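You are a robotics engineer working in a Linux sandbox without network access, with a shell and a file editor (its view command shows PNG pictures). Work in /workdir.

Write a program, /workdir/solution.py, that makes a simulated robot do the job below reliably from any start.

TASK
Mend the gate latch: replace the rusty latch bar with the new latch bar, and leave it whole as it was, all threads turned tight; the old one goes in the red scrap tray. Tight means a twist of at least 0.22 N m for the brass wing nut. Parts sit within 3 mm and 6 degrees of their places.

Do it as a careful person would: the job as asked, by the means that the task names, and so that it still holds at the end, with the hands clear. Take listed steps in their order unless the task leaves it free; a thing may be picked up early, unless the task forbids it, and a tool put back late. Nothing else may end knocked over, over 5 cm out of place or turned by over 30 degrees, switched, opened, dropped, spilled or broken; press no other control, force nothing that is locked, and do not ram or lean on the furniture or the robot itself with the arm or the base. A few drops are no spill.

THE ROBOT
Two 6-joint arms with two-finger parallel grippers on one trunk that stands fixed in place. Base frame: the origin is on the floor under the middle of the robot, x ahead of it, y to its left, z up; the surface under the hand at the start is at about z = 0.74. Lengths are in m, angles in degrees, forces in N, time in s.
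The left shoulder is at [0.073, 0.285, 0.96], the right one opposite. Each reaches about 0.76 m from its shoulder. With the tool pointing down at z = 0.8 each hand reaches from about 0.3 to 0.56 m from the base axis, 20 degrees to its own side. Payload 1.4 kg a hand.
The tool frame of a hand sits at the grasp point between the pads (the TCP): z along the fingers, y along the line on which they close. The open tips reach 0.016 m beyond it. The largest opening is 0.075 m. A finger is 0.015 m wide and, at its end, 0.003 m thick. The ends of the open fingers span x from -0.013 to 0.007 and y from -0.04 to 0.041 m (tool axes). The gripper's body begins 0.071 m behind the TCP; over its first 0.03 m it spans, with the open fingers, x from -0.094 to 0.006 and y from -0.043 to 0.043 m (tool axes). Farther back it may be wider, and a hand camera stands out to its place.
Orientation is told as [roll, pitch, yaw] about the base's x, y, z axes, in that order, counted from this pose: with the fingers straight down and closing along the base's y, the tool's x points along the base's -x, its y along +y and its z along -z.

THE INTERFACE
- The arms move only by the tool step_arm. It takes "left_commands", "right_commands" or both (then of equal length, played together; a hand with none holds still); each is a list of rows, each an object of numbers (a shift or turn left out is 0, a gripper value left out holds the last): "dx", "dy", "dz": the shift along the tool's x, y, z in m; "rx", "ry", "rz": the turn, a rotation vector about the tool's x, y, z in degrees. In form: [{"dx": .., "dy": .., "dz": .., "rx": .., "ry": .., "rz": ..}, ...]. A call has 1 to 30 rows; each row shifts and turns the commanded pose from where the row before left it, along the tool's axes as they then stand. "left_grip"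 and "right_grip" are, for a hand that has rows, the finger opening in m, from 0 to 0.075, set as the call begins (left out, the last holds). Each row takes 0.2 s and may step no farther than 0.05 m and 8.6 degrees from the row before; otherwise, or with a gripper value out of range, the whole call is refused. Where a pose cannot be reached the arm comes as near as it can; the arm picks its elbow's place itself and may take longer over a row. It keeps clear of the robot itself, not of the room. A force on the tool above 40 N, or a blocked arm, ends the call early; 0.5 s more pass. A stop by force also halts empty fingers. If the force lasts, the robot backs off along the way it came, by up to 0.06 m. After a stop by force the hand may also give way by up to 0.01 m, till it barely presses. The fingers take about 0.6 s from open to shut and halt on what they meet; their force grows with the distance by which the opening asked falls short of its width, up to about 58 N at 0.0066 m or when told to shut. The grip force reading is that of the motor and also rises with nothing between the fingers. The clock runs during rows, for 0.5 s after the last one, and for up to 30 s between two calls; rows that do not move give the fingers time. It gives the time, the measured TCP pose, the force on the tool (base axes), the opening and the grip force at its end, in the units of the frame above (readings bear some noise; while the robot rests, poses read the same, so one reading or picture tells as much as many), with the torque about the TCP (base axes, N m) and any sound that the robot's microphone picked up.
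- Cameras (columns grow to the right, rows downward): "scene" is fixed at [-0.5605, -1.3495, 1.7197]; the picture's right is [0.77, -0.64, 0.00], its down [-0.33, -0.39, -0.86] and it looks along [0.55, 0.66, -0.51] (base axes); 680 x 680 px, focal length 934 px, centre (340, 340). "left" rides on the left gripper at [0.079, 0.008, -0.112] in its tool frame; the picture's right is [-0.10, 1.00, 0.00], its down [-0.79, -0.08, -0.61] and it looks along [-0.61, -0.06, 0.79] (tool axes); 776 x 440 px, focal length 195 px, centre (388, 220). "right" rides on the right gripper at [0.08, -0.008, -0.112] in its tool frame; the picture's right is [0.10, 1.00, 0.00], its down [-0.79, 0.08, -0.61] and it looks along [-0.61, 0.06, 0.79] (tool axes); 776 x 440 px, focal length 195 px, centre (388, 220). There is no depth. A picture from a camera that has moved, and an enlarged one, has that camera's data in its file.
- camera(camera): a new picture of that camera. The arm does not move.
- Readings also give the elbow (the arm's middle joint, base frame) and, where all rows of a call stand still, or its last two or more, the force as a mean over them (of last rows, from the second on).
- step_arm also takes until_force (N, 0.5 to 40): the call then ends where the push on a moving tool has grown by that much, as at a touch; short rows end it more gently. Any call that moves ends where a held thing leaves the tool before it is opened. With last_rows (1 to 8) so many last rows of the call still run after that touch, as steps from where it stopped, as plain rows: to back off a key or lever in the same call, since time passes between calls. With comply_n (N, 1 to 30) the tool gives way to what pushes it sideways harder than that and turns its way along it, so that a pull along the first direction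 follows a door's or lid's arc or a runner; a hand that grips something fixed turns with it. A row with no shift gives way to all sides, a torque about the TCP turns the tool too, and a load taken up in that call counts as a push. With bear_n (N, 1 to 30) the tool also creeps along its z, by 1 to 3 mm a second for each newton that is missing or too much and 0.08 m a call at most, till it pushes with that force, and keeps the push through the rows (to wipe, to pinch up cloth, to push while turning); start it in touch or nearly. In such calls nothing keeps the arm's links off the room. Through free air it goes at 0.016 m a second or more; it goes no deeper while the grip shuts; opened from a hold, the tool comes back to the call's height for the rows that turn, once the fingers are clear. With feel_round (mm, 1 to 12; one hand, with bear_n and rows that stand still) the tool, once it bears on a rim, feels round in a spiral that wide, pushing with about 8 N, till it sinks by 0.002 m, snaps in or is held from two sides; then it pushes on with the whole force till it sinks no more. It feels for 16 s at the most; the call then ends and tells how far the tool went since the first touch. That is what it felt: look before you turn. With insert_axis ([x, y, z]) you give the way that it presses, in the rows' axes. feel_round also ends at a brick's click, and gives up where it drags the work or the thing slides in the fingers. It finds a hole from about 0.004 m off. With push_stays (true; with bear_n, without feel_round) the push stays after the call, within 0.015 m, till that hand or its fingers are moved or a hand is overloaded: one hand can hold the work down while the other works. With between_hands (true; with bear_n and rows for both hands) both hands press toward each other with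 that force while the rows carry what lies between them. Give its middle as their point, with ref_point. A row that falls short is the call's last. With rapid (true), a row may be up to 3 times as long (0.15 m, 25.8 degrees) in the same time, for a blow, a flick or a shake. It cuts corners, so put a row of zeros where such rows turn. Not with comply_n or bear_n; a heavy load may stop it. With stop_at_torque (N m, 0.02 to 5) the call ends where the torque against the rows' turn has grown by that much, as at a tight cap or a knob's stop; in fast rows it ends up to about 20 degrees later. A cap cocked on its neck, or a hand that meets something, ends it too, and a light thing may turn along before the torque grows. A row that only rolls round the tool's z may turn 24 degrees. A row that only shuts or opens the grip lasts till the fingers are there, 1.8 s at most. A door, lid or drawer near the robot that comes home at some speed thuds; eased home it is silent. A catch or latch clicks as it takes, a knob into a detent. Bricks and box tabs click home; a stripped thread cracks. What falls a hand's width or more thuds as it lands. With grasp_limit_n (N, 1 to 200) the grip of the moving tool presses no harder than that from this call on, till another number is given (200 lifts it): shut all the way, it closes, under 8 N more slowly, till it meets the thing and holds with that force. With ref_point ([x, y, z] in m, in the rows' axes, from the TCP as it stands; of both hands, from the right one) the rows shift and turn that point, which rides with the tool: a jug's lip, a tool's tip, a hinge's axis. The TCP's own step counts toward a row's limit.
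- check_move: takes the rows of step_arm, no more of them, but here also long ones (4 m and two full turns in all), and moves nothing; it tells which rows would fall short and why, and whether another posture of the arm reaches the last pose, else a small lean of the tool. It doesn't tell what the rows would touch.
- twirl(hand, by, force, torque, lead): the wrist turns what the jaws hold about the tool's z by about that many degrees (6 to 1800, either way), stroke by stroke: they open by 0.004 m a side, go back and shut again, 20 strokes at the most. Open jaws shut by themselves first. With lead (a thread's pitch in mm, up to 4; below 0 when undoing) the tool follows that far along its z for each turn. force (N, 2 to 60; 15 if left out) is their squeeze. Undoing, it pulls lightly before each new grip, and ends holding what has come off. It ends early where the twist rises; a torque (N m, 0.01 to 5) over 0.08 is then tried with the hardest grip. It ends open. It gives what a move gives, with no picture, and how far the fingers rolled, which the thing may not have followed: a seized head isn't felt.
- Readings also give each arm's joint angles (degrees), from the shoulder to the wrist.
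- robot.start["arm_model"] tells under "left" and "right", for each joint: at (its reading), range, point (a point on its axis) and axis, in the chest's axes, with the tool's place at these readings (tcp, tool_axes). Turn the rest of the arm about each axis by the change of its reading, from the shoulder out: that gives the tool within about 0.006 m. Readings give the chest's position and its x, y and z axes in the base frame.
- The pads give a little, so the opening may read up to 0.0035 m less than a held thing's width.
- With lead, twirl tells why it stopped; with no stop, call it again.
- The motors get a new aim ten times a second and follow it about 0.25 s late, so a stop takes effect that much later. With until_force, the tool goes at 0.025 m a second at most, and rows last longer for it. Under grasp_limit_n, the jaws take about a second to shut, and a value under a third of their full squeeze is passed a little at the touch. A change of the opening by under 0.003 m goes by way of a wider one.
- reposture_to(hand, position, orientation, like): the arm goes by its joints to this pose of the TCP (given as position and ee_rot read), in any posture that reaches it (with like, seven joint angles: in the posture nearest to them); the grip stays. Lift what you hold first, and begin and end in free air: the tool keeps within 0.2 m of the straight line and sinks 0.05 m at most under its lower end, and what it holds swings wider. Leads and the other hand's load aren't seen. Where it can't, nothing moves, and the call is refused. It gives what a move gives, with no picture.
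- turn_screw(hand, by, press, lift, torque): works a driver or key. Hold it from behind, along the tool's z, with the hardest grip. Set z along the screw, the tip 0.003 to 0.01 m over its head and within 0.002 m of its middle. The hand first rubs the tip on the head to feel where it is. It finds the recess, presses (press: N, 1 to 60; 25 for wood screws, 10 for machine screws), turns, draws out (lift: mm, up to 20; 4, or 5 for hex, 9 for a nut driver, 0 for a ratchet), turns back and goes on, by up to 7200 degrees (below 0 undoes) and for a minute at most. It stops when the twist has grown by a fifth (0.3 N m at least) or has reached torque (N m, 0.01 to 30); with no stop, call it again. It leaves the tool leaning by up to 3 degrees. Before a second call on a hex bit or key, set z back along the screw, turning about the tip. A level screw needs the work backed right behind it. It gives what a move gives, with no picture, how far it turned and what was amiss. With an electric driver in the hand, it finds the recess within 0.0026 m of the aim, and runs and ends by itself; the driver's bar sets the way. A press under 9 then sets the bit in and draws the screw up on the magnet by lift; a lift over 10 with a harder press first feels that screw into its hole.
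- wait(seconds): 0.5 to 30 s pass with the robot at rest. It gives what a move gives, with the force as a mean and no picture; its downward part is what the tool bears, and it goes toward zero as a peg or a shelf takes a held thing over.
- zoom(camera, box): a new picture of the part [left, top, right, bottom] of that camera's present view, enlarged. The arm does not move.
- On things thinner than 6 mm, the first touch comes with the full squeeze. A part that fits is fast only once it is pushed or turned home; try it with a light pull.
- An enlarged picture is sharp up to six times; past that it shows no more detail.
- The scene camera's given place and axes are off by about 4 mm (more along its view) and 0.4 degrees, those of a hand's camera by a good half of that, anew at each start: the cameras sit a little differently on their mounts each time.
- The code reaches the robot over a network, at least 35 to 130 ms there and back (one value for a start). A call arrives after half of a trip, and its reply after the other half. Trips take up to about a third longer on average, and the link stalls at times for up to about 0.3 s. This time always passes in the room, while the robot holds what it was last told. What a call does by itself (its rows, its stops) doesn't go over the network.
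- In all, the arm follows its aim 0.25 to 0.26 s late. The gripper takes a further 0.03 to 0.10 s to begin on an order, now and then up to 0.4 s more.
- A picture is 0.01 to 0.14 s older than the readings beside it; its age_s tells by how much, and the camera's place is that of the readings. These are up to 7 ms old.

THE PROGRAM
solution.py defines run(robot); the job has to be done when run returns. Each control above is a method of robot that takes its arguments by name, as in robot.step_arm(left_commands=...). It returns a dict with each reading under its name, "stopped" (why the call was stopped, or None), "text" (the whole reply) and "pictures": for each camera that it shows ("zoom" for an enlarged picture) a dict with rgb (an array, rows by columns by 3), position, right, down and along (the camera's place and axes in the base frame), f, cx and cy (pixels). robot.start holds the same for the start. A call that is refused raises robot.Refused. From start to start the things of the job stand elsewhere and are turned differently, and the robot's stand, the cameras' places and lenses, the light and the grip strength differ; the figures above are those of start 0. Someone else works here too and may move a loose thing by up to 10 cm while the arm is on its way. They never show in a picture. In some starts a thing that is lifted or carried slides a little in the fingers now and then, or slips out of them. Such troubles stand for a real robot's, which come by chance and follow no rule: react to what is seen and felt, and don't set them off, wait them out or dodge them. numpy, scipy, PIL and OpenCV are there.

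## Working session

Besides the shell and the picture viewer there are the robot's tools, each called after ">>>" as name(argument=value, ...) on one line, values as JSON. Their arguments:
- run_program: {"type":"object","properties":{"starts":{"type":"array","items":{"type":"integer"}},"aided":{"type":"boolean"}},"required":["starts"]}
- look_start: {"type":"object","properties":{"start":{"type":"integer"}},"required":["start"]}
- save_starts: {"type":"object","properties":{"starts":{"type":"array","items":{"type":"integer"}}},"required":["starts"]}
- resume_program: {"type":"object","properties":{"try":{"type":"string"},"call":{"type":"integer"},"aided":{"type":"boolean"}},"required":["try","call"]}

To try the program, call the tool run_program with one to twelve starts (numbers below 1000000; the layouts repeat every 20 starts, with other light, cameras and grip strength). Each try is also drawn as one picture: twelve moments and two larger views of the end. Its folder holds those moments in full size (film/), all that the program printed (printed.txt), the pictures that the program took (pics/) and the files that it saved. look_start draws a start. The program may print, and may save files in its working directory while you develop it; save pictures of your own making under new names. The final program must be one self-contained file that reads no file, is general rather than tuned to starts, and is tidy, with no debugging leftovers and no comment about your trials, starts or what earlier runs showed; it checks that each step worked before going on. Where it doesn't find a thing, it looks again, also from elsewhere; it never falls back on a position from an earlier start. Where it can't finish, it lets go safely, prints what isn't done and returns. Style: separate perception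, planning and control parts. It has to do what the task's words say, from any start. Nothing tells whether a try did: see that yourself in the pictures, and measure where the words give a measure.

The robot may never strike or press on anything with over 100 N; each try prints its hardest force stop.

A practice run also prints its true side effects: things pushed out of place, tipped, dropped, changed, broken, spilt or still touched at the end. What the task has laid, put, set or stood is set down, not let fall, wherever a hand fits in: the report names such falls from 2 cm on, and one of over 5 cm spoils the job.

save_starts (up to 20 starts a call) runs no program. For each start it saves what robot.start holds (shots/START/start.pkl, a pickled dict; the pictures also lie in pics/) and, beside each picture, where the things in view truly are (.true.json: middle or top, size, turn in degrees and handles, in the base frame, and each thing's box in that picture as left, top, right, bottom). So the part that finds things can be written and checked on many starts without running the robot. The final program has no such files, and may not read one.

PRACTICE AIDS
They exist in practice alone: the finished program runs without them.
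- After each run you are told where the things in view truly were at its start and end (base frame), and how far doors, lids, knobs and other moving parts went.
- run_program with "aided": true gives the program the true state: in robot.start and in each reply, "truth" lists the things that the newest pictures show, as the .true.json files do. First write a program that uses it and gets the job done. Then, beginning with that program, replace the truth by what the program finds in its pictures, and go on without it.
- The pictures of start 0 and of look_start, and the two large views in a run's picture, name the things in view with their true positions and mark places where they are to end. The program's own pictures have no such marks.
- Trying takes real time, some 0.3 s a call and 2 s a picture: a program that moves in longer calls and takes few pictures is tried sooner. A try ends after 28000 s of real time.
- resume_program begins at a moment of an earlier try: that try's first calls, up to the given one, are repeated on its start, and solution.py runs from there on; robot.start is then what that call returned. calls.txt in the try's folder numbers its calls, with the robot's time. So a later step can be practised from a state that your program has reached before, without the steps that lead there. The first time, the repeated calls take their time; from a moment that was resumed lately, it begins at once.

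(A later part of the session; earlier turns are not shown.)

```bash
cd /workdir && ls && wc -l src/*.py && cat mk.sh par.sh dev.py
```

```text
F.pkl
P1.pkl
ba.py
dev.py
exp0.py
exp1.py
exp2.py
mk.sh
mont.py
par.sh
pics
pm.py
poses3.pkl
runs
shots
solution.py
src
src_old
start0
sub.py
t1.py
t10.py
t11.py
t12.py
t13.py
t14.py
t15.py
t16.py
t2.py
t3.py
t4.py
t5.py
t6.py
t7.py
t8.py
t9.py
tab.py
util.py
  214 src/a_geometry.py
  202 src/b_models.py
  236 src/c_fit.py
   91 src/d_scene.py
  177 src/e_scene.py
  266 src/f_plan.py
  116 src/g_arm.py
  398 src/h_job.py
 1700 total
cd /workdir; (for f in src/*.py "$@"; do cat $f; echo; echo; done) > solution.py; python3 -c "import solution"
export OMP_NUM_THREADS=1 OPENBLAS_NUM_THREADS=1; python3 $1 0 1 2 3 4 5 6 7 8 9 > /tmp/a 2>&1 & python3 $1 10 11 12 13 14 15 16 17 18 19 >/tmp/b 2>&1; wait; cat /tmp/a /tmp/b
import pickle as _pk, time as _time, traceback as _tb
np.set_printoptions(suppress=True, linewidth=170, precision=2)
U = np.array([1e3] * 3 + [1 / DEG] * 3)
class Spy:
    def __init__(s, robot):
        s.r, s.start, s.Refused, s.log, s.n, s.clock = robot, robot.start, robot.Refused, [], 0, 0
    def __getattr__(s, name):
        def call(**kw):
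            o = getattr(s.r, name)(**kw); s.n += 1; s.last = o
            s.clock = o.get('clock', s.clock)
            s.log.append((name, kw, {k: v for k, v in o.items() if k != 'pictures'}))
            if name in ('step_arm', 'twirl', 'wait'):
                ex = [l for l in o['text'].split('\n') if not l.startswith(('left_', 'right_', 'chest', 'clock', 'left joints', 'right joints'))]
                if ex: print(f'  [{s.n}] !!', ex)
            return o
        return call
```

```bash
cd /workdir && cat src/a_geometry.py src/b_models.py
```

```text
"""Mend the gate latch: swap the rusty bar for the new one and screw the latch together again.

The hand cameras measure every part against a solid model of it. The latch board is the
reference from which each arm learns how far its true pose lies from its readings.
"""
import itertools
from dataclasses import dataclass

import cv2
import numpy as np
from scipy.spatial import ConvexHull
from scipy.spatial.transform import Rotation

# ======================================================================================
# Geometry: poses are 4 x 4 matrices in metres, angles are in degrees unless told otherwise
# ======================================================================================

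MM = 0.001
DEG = np.pi / 180
FINGERS_DOWN = np.diag([-1.0, 1.0, -1.0, 1.0])


def frame(rotation, position):
    pose = np.eye(4)
    pose[:3, :3], pose[:3, 3] = rotation, position
    return pose


def shift(x=0.0, y=0.0, z=0.0):
    return frame(np.eye(3), (x, y, z))


def rodrigues(vector):
    return cv2.Rodrigues(np.array(vector, float))[0]


def turn(x=0.0, y=0.0, z=0.0):
    return frame(rodrigues(np.array([x, y, z]) * DEG), 0.0)


def planar(x, y, z, yaw):
    return shift(x, y, z) @ turn(z=yaw)


def inverse(pose):
    return frame(pose[:3, :3].T, -pose[:3, :3].T @ pose[:3, 3])


def apply(pose, points):
    """Carry points by a pose, or a list of points by each of a stack of poses."""
    origin = pose[:3, 3] if pose.ndim == 2 else pose[:, None, :3, 3]
    return np.asarray(points, float) @ np.swapaxes(pose[..., :3, :3], -1, -2) + origin


def raised(pose, height):
    return shift(z=height) @ pose


def from_vector(vector):
    """The pose for a shift and a rotation vector in radians."""
    return frame(rodrigues(vector[3:]), vector[:3])


def to_vector(pose):
    return np.r_[pose[:3, 3], Rotation.from_matrix(pose[:3, :3]).as_rotvec()]


def difference(goal, pose):
    """Shift and rotation vector, in the outer frame's axes, that take pose to goal."""
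    rotation = Rotation.from_matrix(goal[..., :3, :3] @ np.swapaxes(pose[..., :3, :3], -1, -2))
    return np.concatenate([goal[..., :3, 3] - pose[..., :3, 3], rotation.as_rotvec()], axis=-1)


def apart(one, two, points=((0.0, 0.0, 0.0),)):
    """The farthest that any of a body's points lies apart in two poses."""
    return np.linalg.norm(apply(one, points) - apply(two, points), axis=-1).max()


def displaced(pose, vector):
    return frame(rodrigues(vector[3:]) @ pose[:3, :3], pose[:3, 3] + vector[:3])


def yaw_of(pose):
    return np.arctan2(pose[1, 0] - pose[0, 1], pose[0, 0] + pose[1, 1]) / DEG


def tilt_of(pose):
    return np.arccos(np.clip(pose[2, 2], -1, 1)) / DEG


def wrap(angle, period=360.0):
    return (angle + period / 2) % period - period / 2


def unit(vectors):
    return vectors / (np.linalg.norm(vectors, axis=-1, keepdims=True) + 1e-12)


def orthonormal(matrix):
    left, _, right = np.linalg.svd(matrix)
    return left @ right


def spread(across, height, tilt, yaw):
    """Standard deviations of a pose, given in millimetres and degrees."""
    return np.array([across * MM, across * MM, height * MM, tilt * DEG, tilt * DEG, yaw * DEG])


def scattered(points, count):
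    """So many of the points, as far from each other as may be."""
    chosen, gaps = [], np.linalg.norm(points - points.mean(axis=0), axis=1)
    for _ in range(count):
        chosen.append(points[gaps.argmax()])
        gaps = np.minimum(gaps, np.linalg.norm(points - chosen[-1], axis=1))
    return np.array(chosen)


class Solid:
    """A rigid body made of convex pieces (corners in mm), with points along its edges.

    rims lists the mouths of its bores as (x, y, z, radius, facing up or down)."""

    def __init__(self, pieces, rims=(), spacing=2.0):
        self.corners = [np.asarray(piece, float) * MM for piece in pieces]
        hulls = [ConvexHull(corners) for corners in self.corners]
        self.planes = [np.unique(hull.equations.round(7), axis=0) for hull in hulls]
        samples = np.array([s for hull in hulls for s in self._edges(hull, spacing * MM)])
        point, _, one, two = samples.transpose(1, 0, 2)
        probes = (one + two, one - two, two - one)
        filled = np.sum([self.distance(point + 0.1 * MM * unit(p)) < 0 for p in probes], axis=0)
        samples = list(samples[filled % 2 == 0]) + [s for rim in rims for s in self._rim(*rim)]
        self.points, self.tangents, self.face_a, self.face_b = np.array(samples).transpose(1, 0, 2)
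        self.sharp = np.sum(self.face_a * self.face_b, axis=1) < 0.5
        self.extremes = scattered(self.points, 40)

    @staticmethod
    def _edges(hull, spacing):
        for face, neighbours in enumerate(hull.neighbors):
            for corner, other in enumerate(neighbours):
                one, two = hull.equations[face, :3], hull.equations[other, :3]
                if other > face and one @ two < 0.9995:
                    start, end = hull.points[np.delete(hull.simplices[face], corner)]
                    count = max(1, round(np.linalg.norm(end - start) / spacing))
                    for share in (np.arange(count) + 0.5) / count:
                        yield start + share * (end - start), unit(end - start), one, two

    @staticmethod
    def _rim(x, y, z, radius, facing):
        for cos, sin in circle(1.0, count=24):
            point = np.array([x + radius * cos, y + radius * sin, z]) * MM
            yield np.array([point, (-sin, cos, 0), (0, 0, facing), (-cos, -sin, 0)])

    def distance(self, points):
        """How far points lie outside the body, at the least; negative inside it."""
        return np.min([(points @ p[:, :3].T + p[:, 3]).max(axis=-1) for p in self.planes], axis=0)

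    def hides(self, eye, points, margin=-0.05 * MM):
        """Which points lie behind the body, grown by margin, as seen from eye."""
        hidden = np.zeros(len(points), bool)
        rays = points - eye
        directions = unit(rays)
        for corners, planes in zip(self.corners, self.planes):
            middle = corners.mean(axis=0) - eye
            radius = np.linalg.norm(corners - eye - middle, axis=1).max() + abs(margin)
            near = np.flatnonzero(middle @ middle - (directions @ middle) ** 2 < radius ** 2)
            slope = rays[near] @ planes[:, :3].T + 1e-15
            crossing = (margin - planes[:, :3] @ eye - planes[:, 3]) / slope
            enters = np.where(slope < 0, crossing, 0.0).max(axis=1)
            leaves = np.where(slope > 0, crossing, 1.0).min(axis=1)
            hidden[near[enters < leaves]] = True
        return hidden

    def visible_edges(self, eye):
        """Indices of the points on contours and sharp creases that can be seen from eye."""
        sight = eye - self.points
        front_a = np.sum(sight * self.face_a, axis=1) > 0
        front_b = np.sum(sight * self.face_b, axis=1) > 0
        index = np.flatnonzero((front_a != front_b) | (front_a & self.sharp))
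        return index[~self.hides(eye, self.points[index])]


def circle(radius, x=0.0, y=0.0, count=32):
    angle = np.arange(count) * 2 * np.pi / count
    return np.c_[x + radius * np.cos(angle), y + radius * np.sin(angle)]


def mirrored(half):
    """The outline, symmetric about the x axis, of which half is the upper side."""
    return np.array(list(half) + [(x, -y) for x, y in reversed(half) if y], float)


def inset(outline, distance):
    sides = unit(np.roll(outline, -1, axis=0) - outline)
    inward = np.c_[-sides[:, 1], sides[:, 0]]
    inward *= np.sign(inward[0] @ (np.mean(outline, axis=0) - outline[0]))
    previous = np.roll(inward, 1, axis=0)
    mitre = (inward + previous) / (1 + np.sum(inward * previous, axis=1))[:, None]
    return outline + distance * mitre


def prism(outline, bottom, top, bevel=0.0):
    levels = [(outline, bottom + bevel), (outline, top - bevel)]
    if bevel:
        levels += [(inset(np.array(outline, float), bevel), z) for z in (bottom, top)]
    return [(x, y, z) for ring, z in levels for x, y in ring]


def lathe(profile, x=0.0, y=0.0):
    """A round piece about an upright axis, from (radius, height) pairs."""
    return [(u, v, z) for radius, z in profile for u, v in circle(radius, x, y)]


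def block(x0, x1, y0, y1, z0, z1):
    return list(itertools.product((x0, x1), (y0, y1), (z0, z1)))
# ======================================================================================
# The things of the job. Each has its origin in its underside, with z up
# ======================================================================================

TABLE = 0.74
WOOD = 28 * MM
STUD_TOP = 63.4 * MM
STUDS = {"pivot": (-125, 0), "near": (55, -34), "far": (55, 34)}
TRAY_FLOOR = 4 * MM
PITCH = 1.25 * MM


def board_model():
    pieces = [prism(mirrored([(-164.9, 64.8), (164.9, 64.8)]), 0.6, 27.2, 0.9),
              prism(mirrored([(-158, 0), (-140, 26), (23, 26)]), 28, 30.9, 0.6),
              prism(mirrored([(19.9, 26), (40.1, 52), (70, 52), (110.1, 0)]), 28, 30.9, 0.6)]
    for name, (x, y) in STUDS.items():
        post = 37 if name == "pivot" else 46
        pieces += [prism(circle(10.9, x, y), 30.9, post),
                   lathe([(4, post), (4, 62.6), (3.2, STUD_TOP / MM)], x, y)]
    return Solid(pieces, spacing=4)


def bar_model():
    return Solid([prism(circle(15), 0, 8),
                  prism(mirrored([(8, 10.9), (241, 10.9), (245, 6.9)]), 0, 8, 0.6),
                  prism(circle(7, 100), 8, 18.7),
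                  lathe([(7, 18.4), (11, 19.9), (11, 32), (5.9, 37)], 100)],
                 [(0, 0, 8, 4.35, 1)], spacing=7)


def rosette_model():
    lobes = np.add.outer(np.arange(8) * 45, [-4, 4]).ravel() * DEG
    return Solid([prism(19.2 * np.c_[np.cos(lobes), np.sin(lobes)], 0, 8, 0.8)],
                 [(0, 0, 8, 4.35, 1)])


def strap_model():
    ends = [prism(circle(13, 0, y), 0, 8) for y in (-34, 34)]
    return Solid(ends + [prism(mirrored([(-8.95, 28), (8.95, 28)]), 0, 8, 0.6)],
                 [(0, y, 8, 4.35, 1) for y in (-34, 34)])


def nut_model():
    wing = [(7, 2.5), (13.75, 5.25), (17.85, 12), (16.7, 20), (12.2, 20.85), (6.5, 10.1)]
    wings = [[(side * x, y, z) for x, z, y in prism(wing, -2.06, 2.06, 0.4)] for side in (-1, 1)]
    return Solid([prism(circle(8.55), 0, 11.2)] + wings,
                 [(0, 0, 11.2, 4.15, 1), (0, 0, 0, 4.15, -1)], spacing=1.5)


@dataclass(eq=False)
class Kind:
    """What a thing looks like and, for a part, how it is taken. Lengths are in mm here.

    paint is its colour against the table's, as a range each of log red/green, log green/blue
    and log brightness, and spots are points that show it. grips lists the hand's yaw against
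    the part, the width there and how little that grip is liked; they close round handle, which
    is as high as the fingertips. rests are the ways it can lie, as a roll and a height."""

    solid: Solid
    paint: tuple
    spots: list
    coarseness: float
    symmetry: float = 360
    yaws: tuple = None
    rests: tuple = ((0, 0),)
    handle: tuple = (0, 0, 1.5)
    grips: list = ()
    opening: float = 0
    holes: tuple = ((0, 0, 0),)
    weight: float = 0


TAN = ((0.05, 0.14), (0.08, 0.22), (-1.1, 0.1))
RUST = ((0.22, 0.6), (0.1, 0.45), (-1.8, 0.1))
IRON = ((-0.08, 0.02), (-0.16, -0.035), (-2.2, 0.1))
BRASS = ((0.0, 0.45), (0.45, 2.5), (-2.2, 0.4))
RED = ((0.65, 1.4), (0.0, 0.3), (-1.8, 0.0))
PAPER = ((-0.05, 0.05), (-0.06, 0.08), (-0.4, 0.4))

BOARD = Kind(board_model(), TAN,
             [(x, y, 28) for x in (-140, -80, -20, 110, 145) for y in (-50, 52)], coarseness=8)
TRAY = Kind(Solid([block(-150, 150, -54.5, 54.5, 0, 29)], spacing=5), RED,
            [(x, y, 15) for x in (-135, -45, 45, 135) for y in (-40, 40)], 8, symmetry=180)
LEAFLET = Kind(Solid([[(x, y + back, z) for x in (-210, 210) for y, z in ((-55, 0), (17, 297))
                       for back in (0, 2)]], spacing=6), PAPER,
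               [(x, 0.242 * z - 55, z) for x in (-200, 200) for z in (120, 180, 240, 285)], 8,
               yaws=(-112, -68))
NEW_BAR, RUSTY_BAR = (
    Kind(bar_model(), paint, [(x, 0, 7) for x in (12, 40, 70, 100, 140, 170, 200, 235)], 5,
         rests=((0, 0), (90, 13), (-90, 13)), handle=(100, 0, 13), opening=38, weight=4.0,
         grips=[(yaw, 22, np.cos(yaw * DEG) ** 2) for yaw in range(0, 360, 15)])
    for paint in (IRON, RUST))
ROSETTE = Kind(rosette_model(), IRON, [(x, y, 7) for x, y in circle(12, count=8)], 2.5,
               symmetry=45, opening=48, weight=0.6,
               grips=[(22.5 + yaw, 36.4, 0) for yaw in range(0, 360, 45)])
STRAP = Kind(strap_model(), IRON, [(0, y, 7) for y in (-43, -24, -8, 8, 24, 43)], 3,
             symmetry=180, opening=32, weight=1.1, grips=[(90, 18, 0), (270, 18, 0)],
             holes=((0, -34, 0), (0, 34, 0)))
NUT = Kind(nut_model(), BRASS, [(-13, 0, 13), (13, 0, 13), (0, -6, 6), (0, 6, 6)], 2,
           symmetry=180, rests=((0, 0), (90, 8.5), (123, 13.3)), handle=(0, 0, 3), opening=46,
           weight=0.25, grips=[(0, 17, 0.5), (90, 35.7, 0), (180, 17, 0.5), (270, 35.7, 0)])


@dataclass(eq=False)
class Thing:
    """One thing in the room: where it was last seen, and its seat in the board's frame."""

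    name: str
    kind: Kind
    seat: np.ndarray = None
    pose: np.ndarray = None


# ======================================================================================
# The robot's body
# ======================================================================================

FINGERTIP = 16 * MM


def finger_model(side):
    levels = [[(5.1, 0, 15), (-6.3, 0, 15), (6.0, 2.45, 15), (-6.3, 2, 15)],
              [(5.9, 0.65, -11.4), (-29.5, 0.65, -11.4), (5.3, 7.75, -11.4), (-29.5, 3, -11.4)],
              [(5.4, 3.9, -57.5), (-45.8, 3.9, -57.5), (6.0, 26.2, -57.5), (-45.8, 5, -57.5)]]
    return Solid([np.array(a + b) * (1, side, 1) for a, b in zip(levels, levels[1:])], spacing=1)


FINGERS = {side: finger_model(side) for side in (-1, 1)}
PALM = Solid([block(-94, 9, -66, 66, -76, -53), block(-94, 0, -40, 40, -220, -76)])


def on_both_fingers(points, opening):
    """Tool points, in metres, from points of one finger in mm."""
    points = np.array(points) * MM + (0, opening / 2, 0)
    return np.r_[points, points * (1, -1, 1)]


class Kinematics:
    """The joint chain of one arm. Joint angles are in radians, one set or a stack of them."""

    JOINTS = [0, 1, 3, 4, 5, 6]
    LEAST_ELBOW_BEND = 30 * DEG

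    def __init__(self, model, chest):
        def listed(key):
            return np.array(model[key], float)[self.JOINTS]

        self.home = listed("at") * DEG
        self.limits = listed("range").T * DEG
        self.limits[0, 2] = self.LEAST_ELBOW_BEND
        self.points = apply(chest, listed("point"))
        self.axes = unit(listed("axis")) @ chest[:3, :3].T
        self.tool = chest @ frame(orthonormal(np.transpose(model["tool_axes"])), model["tcp"])
        self.twists = np.zeros((6, 4, 4))
        self.twists[:, :3, :3] = np.cross(np.eye(3), self.axes[:, None])
        self.twists[:, :3, 3] = np.cross(self.points, self.axes)

    def chain(self, joints):
        """The tool's pose, and a point and the direction of each joint's axis."""
        angles = (joints - self.home)[..., None, None]
        steps = (np.eye(4) + np.sin(angles) * self.twists
                 + (1 - np.cos(angles)) * (self.twists @ self.twists))
        links = np.stack(list(itertools.accumulate(np.moveaxis(steps, -3, 0), np.matmul)), -3)
        points, axes = (np.einsum("...jab,jb->...ja", links[..., :3, :3], vectors)
                        for vectors in (self.points, self.axes))
        return links[..., 5, :, :] @ self.tool, points + links[..., :3, 3], axes

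    def forward(self, joints):
        """The tool's pose, and for each joint the shift and turn that it gives the tool."""
        pose, points, axes = self.chain(joints)
        return pose, np.concatenate([np.cross(axes, pose[..., None, :3, 3] - points), axes], -1)

    def solve(self, goal, joints=None):
        """Joint angles, elbow up or near the given ones, for a pose, and whether they reach it."""
        if joints is None:
            away = goal[..., :2, 3] - self.points[0, :2]
            bearing = np.arctan2(away[..., 1], away[..., 0])
            roll = wrap(bearing - np.arctan2(-goal[..., 0, 1], goal[..., 1, 1]), 2 * np.pi)
            joints = np.stack(np.broadcast_arrays(bearing, 0.5, 1.9, 0.75, np.pi / 2, roll), -1)
        for _ in range(14):
            pose, slopes = self.forward(joints)
            error = difference(goal, pose)
            reached = np.abs(error).max(axis=-1) < 2e-5
            if reached.all():
                break
            normal = slopes @ np.swapaxes(slopes, -1, -2) + 1e-5 * np.eye(6)
            step = np.linalg.solve(normal, slopes @ error[..., None])[..., 0]
            joints = joints + step / np.maximum(1.0, 2 * np.abs(step).max(axis=-1, keepdims=True))
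        return joints, reached

    def balls(self, joints, opening):
        """Centres and radii of balls round camera, hand and wrist for a stack of postures."""
        pose, points, axes = self.chain(joints)
        hand = np.r_[np.array([(88, 0, -122), (-44, 0, -110), (-44, 0, -167)]) * MM,
                     on_both_fingers([(6, 3, 16), (5.6, 14, -21), (5.3, 25, -58), (5.3, 25, -70),
                                      (-100, 25, -64)], opening),
                     on_both_fingers([(-6.6, 43, -75), (-94, 43, -75)], 0.0)]
        centres = apply(pose, hand)
        motor = centres[:, 2] - 73 * MM * axes[:, 4]
        centres = np.concatenate([centres, motor[:, None], points[:, 3:4]], axis=1)
        return centres, np.array([22, 33, 33] + [0] * 14 + [33, 40]) * MM
```

```bash
cd /workdir && cat src/c_fit.py src/d_scene.py src/e_scene.py
```

```text
# ======================================================================================
# Perception
# ======================================================================================


class View:
    """One picture. Its methods take points and poses in the camera's own frame."""

    DIRECTIONS = 8

    def __init__(self, picture, white=None):
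        self.rgb = np.asarray(picture["rgb"], np.float32)
        self.focal = picture["f"]
        self.centre = np.array([picture["cx"], picture["cy"]]) - 0.5
        axes = np.column_stack([picture[key] for key in ("right", "down", "along")])
        self.read_pose = frame(orthonormal(axes), picture["position"])
        self.pose = self.read_pose
        self.blinds = []
        self.white = self._bright_colour() if white is None else white
        self._blurred = {}

    def _bright_colour(self):
        brightness = self.rgb.mean(axis=2)
        low, high = np.percentile(brightness, (85, 97))
        return np.median(self.rgb[(brightness >= low) & (brightness <= high)], axis=0)

    def project(self, points):
        return self.focal * points[..., :2] / np.maximum(points[..., 2:], 1e-3) + self.centre

    def inside(self, pixels, border=3):
        size = np.array(self.rgb.shape[1::-1]) - 1
        return np.all((pixels >= border) & (pixels <= size - border), axis=-1)

    def shows(self, points, others=()):
        """Which points are in the picture and hidden neither by the hand nor by others."""
        seen = self.inside(self.project(points)) & (points[:, 2] > 0.02)
        bodies = self.blinds + [(solid, pose, 0.6 * MM) for solid, pose in others]
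        for solid, pose, margin in bodies:
            back = inverse(pose)
            seen[seen] = ~solid.hides(back[:3, 3], apply(back, points[seen]), margin)
        return seen

    def features(self, blur):
        """The blurred picture as brightness and two colour differences."""
        level = max(0, round(2 * np.log2(blur / 0.7)))
        if level not in self._blurred:
            smooth = cv2.GaussianBlur(self.rgb, (0, 0), 0.7 * 2 ** (level / 2))
            mix = np.array([[0.33, 0.34, 0.33], [1.0, -1.0, 0.0], [0.5, 0.5, -1.0]], np.float32)
            self._blurred[level] = smooth @ mix.T
        return self._blurred[level]

    def paint_map(self, paint):
        """For each pixel, from 0 to 1, how well it matches a colour."""
        logs = np.log((cv2.GaussianBlur(self.rgb, (0, 0), 1.2) + 8) / (self.white + 8))
        colour = np.dstack([-np.diff(logs, axis=2), logs.mean(axis=2)])
        excess = (colour - np.clip(colour, *np.transpose(paint))) / (0.03, 0.025, 0.2)
        return np.exp(-np.sum(excess ** 2, axis=2))

    def edge_maps(self, tolerance):
        """For each direction and pixel, how plain an edge runs across it within tolerance."""
        features = self.features(1.0)
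        by_row, by_column = np.gradient(features, axis=(0, 1)) / (features[..., :1] + 60)
        angles = np.arange(self.DIRECTIONS) * np.pi / self.DIRECTIONS
        across = np.array([np.linalg.norm(by_column * float(np.cos(a)) + by_row * float(np.sin(a)),
                                          axis=2) for a in angles])
        plain = np.clip((across - 2 * np.roll(across, len(angles) // 2, axis=0)) / 0.04 - 0.4, 0, 1)
        disc = cv2.getStructuringElement(cv2.MORPH_ELLIPSE, (2 * int(tolerance) + 1,) * 2)
        return np.array([cv2.GaussianBlur(cv2.dilate(layer, disc), (0, 0), 0.5 * tolerance)
                         for layer in plain])

    def blind_map(self):
        """The pixels on the picture's border or behind the hand."""
        height, width = self.rgb.shape[:2]
        pixels = np.dstack(np.meshgrid(np.arange(2, width, 4), np.arange(2, height, 4)))
        rays = np.dstack([(pixels - self.centre) / self.focal, np.ones(pixels.shape[:2])])
        blind = ~self.shows(rays.reshape(-1, 3)).reshape(rays.shape[:2])
        return blind.repeat(4, axis=0).repeat(4, axis=1)[:height, :width]

    def cells(self, points):
        """Row and column of the pixels nearest to some points."""
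        last = np.array(self.rgb.shape[1::-1]) - 1
        pixels = np.clip(self.project(points) + 0.5, 0, last).astype(int)
        return pixels[..., 1], pixels[..., 0]


def sample(image, pixels):
    pixels = pixels.astype(np.float32)
    return cv2.remap(image, pixels[..., 0], pixels[..., 1], cv2.INTER_LINEAR,
                     borderMode=cv2.BORDER_REPLICATE)


class EdgeMatches:
    """A solid's visible edge points in a view, each with the picture's edges near it."""

    CHOICES = 4

    def __init__(self, view, solid, pose, others, reach):
        self.view = view
        index = solid.visible_edges(inverse(pose)[:3, 3])
        self.index = index[view.shows(apply(pose, solid.points[index]), others)]
        self.points = solid.points[self.index]
        if len(self.points) < 8:
            self.points = self.points[:0]
            return
        seen = apply(pose, self.points)
        self.pixels = view.project(seen)
        ahead = apply(pose, self.points + 0.1 * MM * solid.tangents[self.index])
        along = unit(view.project(ahead) - self.pixels)
        self.normals = np.c_[-along[:, 1], along[:, 0]]
        self.scale = view.focal / seen[:, 2]
        self.step = np.maximum(0.5, reach * self.scale / 12)
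        self.offsets, self.strength = self._scan(along)

    def _scan(self, along):
        ticks = np.arange(-14, 15) * self.step[:, None]
        line = self.pixels[:, None] + ticks[..., None] * self.normals[:, None]
        aside = np.maximum(1.5, self.step)[:, None, None]
        blur = 0.6 * np.median(self.step)
        image = self.view.features(blur)
        before, middle, after = (sample(image, line + side * aside * along[:, None])
                                 for side in (-1, 0, 1))
        profile = (before + middle + after) / 3
        across = np.linalg.norm(profile[:, 2:] - profile[:, :-2], axis=2) / self.step[:, None]
        lengthwise = np.linalg.norm((after - before) / aside, axis=2)[:, 1:-1]
        left, peak, right = across[:, :-2], across[:, 1:-1], across[:, 2:]
        is_edge = (peak > left) & (peak >= right) & (peak > 1.8 * lengthwise[:, 1:-1])
        contrast = is_edge * peak * max(1.0, blur) / (profile[:, 2:-2, 0] + 60)
        fine = 0.5 * (left - right) / np.minimum(left - 2 * peak + right, -1e-9)
        places = ticks[:, 2:-2] + np.clip(fine, -1, 1) * self.step[:, None]
        best = np.argsort(-contrast, axis=1)[:, :self.CHOICES]
        contrast = np.take_along_axis(contrast, best, axis=1)
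        strength = contrast ** 3 / (contrast ** 3 + 0.04 ** 3)
        strength *= np.sqrt(contrast / (contrast[:, :1] + 1e-9))
        return np.take_along_axis(places, best, axis=1), strength

    def linearise(self, pose, tolerance):
        """Gaps in metres to the likeliest edges, their weights, and their slopes by the pose."""
        seen = apply(pose, self.points)
        moved = np.sum((self.view.project(seen) - self.pixels) * self.normals, axis=1)
        gaps = self.offsets - moved[:, None]
        width = np.maximum(tolerance * self.scale, 0.7)[:, None]
        likely = self.strength * np.exp(-0.5 * (gaps / width) ** 2)
        choice = np.arange(len(gaps)), likely.argmax(axis=1)
        deeper = -np.sum(self.normals * seen[:, :2], axis=1) / seen[:, 2]
        slope = np.c_[self.normals, deeper] @ pose[:3, :3]
        return gaps[choice] / self.scale, likely[choice], np.c_[slope, np.cross(self.points, slope)]


@dataclass
class Fit:
    """A measured pose, the share of the model's edges that were found, and its certainty."""

    pose: np.ndarray
    support: float = 0.0
    count: int = 0
    information: np.ndarray = None


def fit_from(pose, view, solid, guess, sigma, reach, others):
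    """Lay a solid's edges on those of the picture, seeking up to reach from the given pose."""
    prior = np.diag(sigma ** -2.0)
    stages = max(2, int(np.ceil(np.log2(reach / MM))) + 1)
    for span in np.geomspace(reach, 1.2 * MM, stages):
        matches = EdgeMatches(view, solid, pose, others, span)
        count = len(matches.points)
        if not count:
            return Fit(pose)
        noise = np.hypot(0.1 * MM, 0.3 / matches.scale) * np.sqrt(1 + count / 30)
        for tolerance in span * np.array([0.6, 0.5, 0.4, 0.3, 0.25, 0.25]):
            gaps, weights, slopes = matches.linearise(pose, tolerance)
            weighted = slopes.T * weights / noise ** 2
            information = weighted @ slopes
            pull = weighted @ gaps + prior @ to_vector(inverse(pose) @ guess)
            pose = pose @ from_vector(np.linalg.solve(information + prior, pull))
    return Fit(pose, float(np.mean(np.minimum(1.0, 2 * weights))), count, information)


def fit_solid(view, solid, guess, sigma, reach, others=(), tries=1, enough=0.93):
    """The best of some fits; guess and sigma tell what is known of the pose beforehand."""
    best = Fit(guess)
    for scatter in np.r_[np.zeros((1, 6)), np.random.default_rng(0).normal(size=(tries - 1, 6))]:
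        start = guess @ from_vector(0.7 * scatter * sigma)
        fit = fit_from(start, view, solid, guess, sigma, reach, others)
        best = max(best, fit, key=lambda f: f.support)
        if best.support >= enough:
            break
    return fit_from(best.pose, view, solid, guess, sigma, 1.6 * MM, others)


def paint_share(view, kind, pose, others=()):
    """How much of what is seen of a thing has the colour that it should have."""
    spots = apply(pose, np.array(kind.spots) * MM)
    spots = spots[view.shows(spots, others)]
    return view.paint_map(kind.paint)[view.cells(spots)].mean() if len(spots) else 0.0


def search(view, kind, places, count):
    """The poses, in the base frame and at one of the places each, that look most like a kind."""
    solid, step, to_camera = kind.solid, kind.coarseness * MM, inverse(view.pose)
    places = places[view.inside(view.project(apply(to_camera, places)), -60)]
    if not len(places):
        return []
    origins, middle = apply(to_camera, places), places.mean(axis=0)
    edges = view.edge_maps(max(1.0, 0.7 * step * view.focal / np.median(origins[:, 2])))
    paint, blind = view.paint_map(kind.paint), view.blind_map()
    paint[blind], edges[:, blind] = 0.35, 0.35
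    centre = (solid.points.min(axis=0) + solid.points.max(axis=0)) / 2 * (1, 1, 0)
    swing = 1.3 * step / np.linalg.norm((solid.points - centre)[:, :2], axis=1).max() / DEG
    found = []
    for roll, height in kind.rests:
        for yaw in np.arange(*(kind.yaws or (0, 360 if roll else kind.symmetry)), swing):
            lying = planar(0, 0, height * MM, yaw) @ turn(x=roll) @ shift(*-centre)
            seen = frame(to_camera[:3, :3], 0.0) @ lying
            spots = apply(seen, np.array(kind.spots) * MM)
            colour = paint[view.cells(origins[:, None] + spots)].mean(axis=1)
            likely = np.argsort(-colour)[:max(100, min(1500, np.sum(colour > 0.6)))]
            likely = likely[colour[likely] > 0.38]
            index = solid.visible_edges(apply(inverse(lying), view.pose[:3, 3] - middle))
            if not len(likely) or not len(index):
                continue
            index = index[::len(index) // 60 + 1]
            points, tangents = apply(seen, solid.points[index]), solid.tangents[index] @ seen[:3, :3].T
            points = origins[likely, None] + points
            normals = np.cross(points, tangents)
            direction = np.arctan2(normals[..., 1], normals[..., 0]) * len(edges) / np.pi
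            layer = np.round(direction).astype(int) % len(edges)
            score = edges[(layer,) + view.cells(points)].mean(axis=1) + 0.5 * colour[likely]
            found += [(score[best], places[likely[best]], lying) for best in np.argsort(-score)[:8]]
    poses = []
    for _, place, lying in sorted(found, key=lambda entry: -entry[0]):
        pose = shift(*place) @ lying
        if all(apart(pose, other, solid.extremes) > 3 * step for other in poses):
            poses.append(pose)
        if len(poses) == count:
            break
    return poses
class Calibration:
    """A Kalman filter for the board's place and for the errors of both arms' readings.

    Each arm has joint offsets, joint play, a passing error that fades as the arm moves away
    from where it last saw the board, and an error of its camera's mount."""

    SIDES = ("left", "right")
    PRIORS = {"offset": np.array([1.2, 1.2, 1.5, 2.5, 2.2, 2.2]) * DEG,
              "play": np.array([0.06, 0.03, 0.03, 0.03, 0.08, 0.08]) * DEG,
              "passing": np.array([0.08, 0.15, 0.2, 0.2, 0.12, 0.12]) * DEG,
              "mount": spread(1.8, 1.8, 0.15, 0.15)}
    FADE = 25 * DEG

    def __init__(self):
        self.at, deviations = {}, [np.array([0.5, 0.5, 3.0])]
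        for count, (side, name) in enumerate(itertools.product(self.SIDES, self.PRIORS)):
            self.at[side, name] = slice(3 + 6 * count, 9 + 6 * count)
            deviations.append(self.PRIORS[name])
        self.covariance = np.diag(np.concatenate(deviations) ** 2)
        self.state = np.zeros(len(self.covariance))
        self.last_joints = {side: np.zeros(6) for side in self.SIDES}
        for side in self.SIDES:
            self.state[self.at[side, "play"]] = np.array([0.15, 0, 0, 0, 0.05, 0.05]) * DEG

    @property
    def board(self):
        return planar(self.state[0], self.state[1], TABLE, self.state[2] / DEG)

    def reset_board(self, pose):
        self.state[:3] = pose[0, 3], pose[1, 3], yaw_of(pose) * DEG
        self.covariance[:3], self.covariance[:, :3] = 0.0, 0.0
        self.covariance[:3, :3] = np.diag([0.05, 0.05, 0.3]) ** 2

    def _fade(self, side, joints):
        return np.exp(-np.linalg.norm(joints - self.last_joints[side]) / self.FADE)

    def joint_error(self, side, joints, play):
        """True minus read joint angles; play tells which way each joint last moved."""
        offset, slack, passing = (self.state[self.at[side, name]]
                                  for name in ("offset", "play", "passing"))
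        return offset - slack * play + self._fade(side, joints) * passing

    def offset(self, side):
        return self.state[self.at[side, "offset"]]

    def mount(self, arm):
        return displaced(arm.given_mount, self.state[self.at[arm.side, "mount"]])

    def camera(self, arm):
        return arm.pose @ self.mount(arm)

    def advance(self, arm):
        """Carry the passing error over to the arm's present posture."""
        where, fade = self.at[arm.side, "passing"], 0.9 * self._fade(arm.side, arm.joints)
        self.state[where] *= fade
        self.covariance[where] *= fade
        self.covariance[:, where] *= fade
        self.covariance[where, where] += (1 - fade ** 2) * np.diag(self.PRIORS["passing"] ** 2)
        self.covariance[:3, :3] += np.diag([0.05 * MM, 0.05 * MM, 0.02 * DEG]) ** 2
        self.last_joints[arm.side] = arm.joints

    def _slopes(self, predict):
        back, columns = inverse(predict()), []
        for index in range(len(self.state)):
            self.state[index] += 1e-5
            columns.append(to_vector(back @ predict()) / 1e-5)
            self.state[index] -= 1e-5
        return np.transpose(columns)

    def uncertainty(self, predict):
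        slopes = self._slopes(predict)
        return np.sqrt(np.diag(slopes @ self.covariance @ slopes.T))

    def update(self, predict, fit, gate=np.inf):
        """Take in a measurement of the pose that predict() gives, unless it is too far off."""
        noise = np.linalg.inv(fit.information + np.eye(6))
        noise += np.diag(spread(0.03, 0.05, 0.03, 0.02) ** 2)
        before = self.state.copy()
        for _ in range(2):
            slopes = self._slopes(predict)
            surprise = to_vector(inverse(predict()) @ fit.pose) + slopes @ (self.state - before)
            weight = np.linalg.inv(slopes @ self.covariance @ slopes.T + noise)
            gain = self.covariance @ slopes.T @ weight
            self.state = before + gain @ surprise
        self.surprise = np.sqrt(surprise @ weight @ surprise)
        if self.surprise > gate:
            self.state = before
            return False
        self.covariance -= gain @ slopes @ self.covariance
        self.covariance = (self.covariance + self.covariance.T) / 2
        return True
class Scene:
    """Where everything is, in the base frame, as the hand cameras have last seen it."""

    ROUND_THE_FINGERS = [208, 50, 568, 254]
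    SURE = 0.72

    def __init__(self, robot):
        self.robot, self.calibration = robot, Calibration()
        self.white = {side: View(robot.start["pictures"][side]).white for side in Calibration.SIDES}
        pivot = np.array(STUDS["pivot"]) * MM
        self.board = Thing("latch board", BOARD)
        self.tray = Thing("scrap tray", TRAY)
        self.leaflet = Thing("leaflet", LEAFLET)
        self.rusty_bar = Thing("rusty bar", RUSTY_BAR, shift(*pivot, 37 * MM))
        self.new_bar = Thing("new bar", NEW_BAR, shift(*pivot, 37 * MM))
        self.rosette = Thing("rosette", ROSETTE, shift(*pivot, 45 * MM))
        self.strap = Thing("strap", STRAP, shift(55 * MM, 0, 46 * MM))
        self.nuts = [Thing(f"{name} wing nut", NUT,
                           shift(x * MM, y * MM, (53 if name == "pivot" else 54) * MM))
                     for name, (x, y) in STUDS.items()]
        self.parts = [self.rusty_bar, self.new_bar, self.rosette, self.strap] + self.nuts

    def bodies(self, but=None, base=np.eye(4)):
        """Solid and pose of the board and of every part whose place is known."""
        return [(thing.kind.solid, base @ thing.pose) for thing in [self.board] + self.parts
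                if thing is not but and thing.pose is not None]

    def seat(self, part):
        return self.board.pose @ part.seat

    def from_seat(self, part):
        return inverse(self.seat(part)) @ part.pose

    def on_stud(self, part):
        """Whether a part's holes are round their studs."""
        holes = np.array(part.kind.holes) * MM
        gaps = apply(self.from_seat(part), holes) - holes
        return (np.linalg.norm(gaps[:, :2], axis=1).max() < 2.5 * MM
                and gaps[:, 2].max() + part.seat[2, 3] < STUD_TOP - 0.4 * MM)

    def in_tray(self, part):
        corners = apply(inverse(self.tray.pose) @ part.pose, part.kind.solid.extremes)
        return (np.all(np.abs(corners[:, :2]) < TRAY.solid.points[:, :2].max(axis=0))
                and corners[:, 2].max() < 60 * MM)

    def ground(self, points):
        """The height of the table, or of the board or the tray's floor on it, under points."""
        heights = np.full(len(points), TABLE)
        for thing, height in ((self.tray, TRAY_FLOOR), (self.board, WOOD)):
            if thing.pose is not None:
                local = np.abs(apply(inverse(thing.pose), points)[:, :2])
                over = np.all(local < thing.kind.solid.points[:, :2].max(axis=0), axis=1)
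                heights[over] = TABLE + height
        return heights

    def prepare(self, arm, picture):
        """A view that knows its true place and what the hand hides in it."""
        view = View(picture, self.white[arm.side])
        view.pose = self.calibration.camera(arm)
        tool = inverse(self.calibration.mount(arm))
        view.blinds = [(finger, tool @ shift(y=side * arm.opening / 2), 0.8 * MM)
                       for side, finger in FINGERS.items()] + [(PALM, tool, 0.0)]
        return view

    def picture(self, arm, wide=False):
        if wide:
            return self.prepare(arm, self.robot.camera(camera=arm.side)["pictures"][arm.side])
        reply = self.robot.zoom(camera=arm.side, box=self.ROUND_THE_FINGERS)
        return self.prepare(arm, reply["pictures"]["zoom"])

    def calibrate_mount(self, arm):
        """Learn from the fingers in the picture how the camera sits on the hand."""
        view = self.picture(arm)
        view.blinds = view.blinds[-1:]
        for side, finger in FINGERS.items():
            def predict():
                return inverse(self.calibration.mount(arm)) @ shift(y=side * arm.opening / 2)

            fit = fit_solid(view, finger, predict(), spread(2.5, 2.5, 0.2, 0.2), 5 * MM, tries=8)
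            if fit.support > 0.6:
                self.calibration.update(predict, fit, gate=6)

    def align(self, arm, view):
        """Measure the board in a view and correct the arm by it. Tells whether it was seen."""
        calibration = self.calibration

        def predict():
            return inverse(calibration.camera(arm)) @ calibration.board

        def covers(pose):
            return self.bodies(self.board, pose @ inverse(self.board.pose))

        calibration.advance(arm)
        sigma, fit = calibration.uncertainty(predict), Fit(predict())
        if sigma[:3].max() < 5 * MM:
            fit = fit_solid(view, BOARD.solid, fit.pose, 3 * sigma, 4 * MM, covers(fit.pose), 6, 0.85)
        if fit.support < self.SURE:
            for pose in search(view, BOARD, self.places(self.board, self.board.pose, 0.15), 3):
                guess = inverse(view.pose) @ pose
                other = fit_solid(view, BOARD.solid, guess, spread(6, 12, 3.5, 2), 8 * MM,
                                  covers(guess), 20, 0.9)
                fit = max(fit, other, key=lambda f: f.support)
                if fit.support > 0.85:
                    break
        if fit.support < self.SURE or fit.count < 50:
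            return False
        if not calibration.update(predict, fit, gate=7):
            calibration.reset_board(view.pose @ fit.pose)
            calibration.update(predict, fit)
        self.move_board(calibration.board)
        view.pose = calibration.camera(arm)
        return True

    def move_board(self, pose):
        """Put the board elsewhere, with all that lies on it."""
        for part in self.parts:
            if part.pose is not None and self.ground(part.pose[None, :3, 3])[0] >= TABLE + WOOD:
                part.pose = pose @ inverse(self.board.pose) @ part.pose
        self.board.pose = pose

    def glimpse_board(self, view):
        """Take the likeliest rough place of the board in a wide view. Tells if there is one."""
        below = shift(view.pose[0, 3] + 0.12, view.pose[1, 3], TABLE)
        for pose in search(view, BOARD, self.places(self.board, below, 0.45), 1):
            self.calibration.reset_board(pose)
            if self.board.pose is None:
                self.board.pose = pose
                for part in self.parts:
                    part.pose = None if part is self.new_bar else self.seat(part)
            self.move_board(pose)
            return True
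        return False

    def places(self, thing, near, radius):
        """A grid of the places round a pose where a thing might lie."""
        ticks = np.arange(-radius, radius, thing.kind.coarseness * MM)
        places = np.dstack(np.meshgrid(ticks, ticks, 0.0)).reshape(-1, 3)
        places = places[np.linalg.norm(places, axis=1) <= radius] + near[:3, 3]
        places[:, 2] = self.ground(places) if thing in self.parts else TABLE
        for other in self.parts:
            if other is not thing and other.kind is thing.kind and other.pose is not None:
                places = places[np.linalg.norm((places - other.pose[:3, 3])[:, :2], axis=1) > 0.016]
        return places[(places[:, 0] > 0.05) & (places[:, 0] < 0.75)]

    def _judge(self, view, thing, guess, sigma, reach, tries, least_seen):
        """A fit in the base frame; it has no support if its colour is wrong or little is seen."""
        kind, to_camera = thing.kind, inverse(view.pose)
        others = self.bodies(thing, to_camera)
        fit = fit_solid(view, kind.solid, to_camera @ guess, sigma, reach, others, tries)
        whole = len(kind.solid.visible_edges(inverse(fit.pose)[:3, 3]))
        if fit.count < least_seen * whole or paint_share(view, kind, fit.pose, others) < 0.25:
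            fit.support = 0.0
        fit.pose = view.pose @ fit.pose
        return fit

    def measure(self, view, thing, sigma=spread(3, 1.5, 1.5, 4), guess=None):
        """Measure a thing about where it is thought to be. Tells whether it is there."""
        guess = thing.pose if guess is None else guess
        fit = self._judge(view, thing, guess, sigma, 3.5 * MM, 8, 0.25)
        if fit.support >= self.SURE:
            thing.pose = fit.pose
        return fit.support >= self.SURE

    def seek(self, view, thing, near, radius, sure=SURE):
        """Search a view for a thing within radius of a pose. Tells whether it was found."""
        step = thing.kind.coarseness
        sigma = spread(step, 5, 6, 8) if thing in self.parts else spread(step, 4, 0.7, 3)
        fits = [self._judge(view, thing, pose, sigma, 1.5 * step * MM, 4, 0.5)
                for pose in search(view, thing.kind, self.places(thing, near, radius), 6)]
        best = max(fits, key=lambda fit: fit.support, default=Fit(None))
        if best.support < sure:
            return False
        if thing.pose is not None and tilt_of(best.pose) < 45:
            change = yaw_of(best.pose) - yaw_of(thing.pose)
            best.pose = best.pose @ turn(z=wrap(change, thing.kind.symmetry) - change)
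        thing.pose = best.pose
        return True
```

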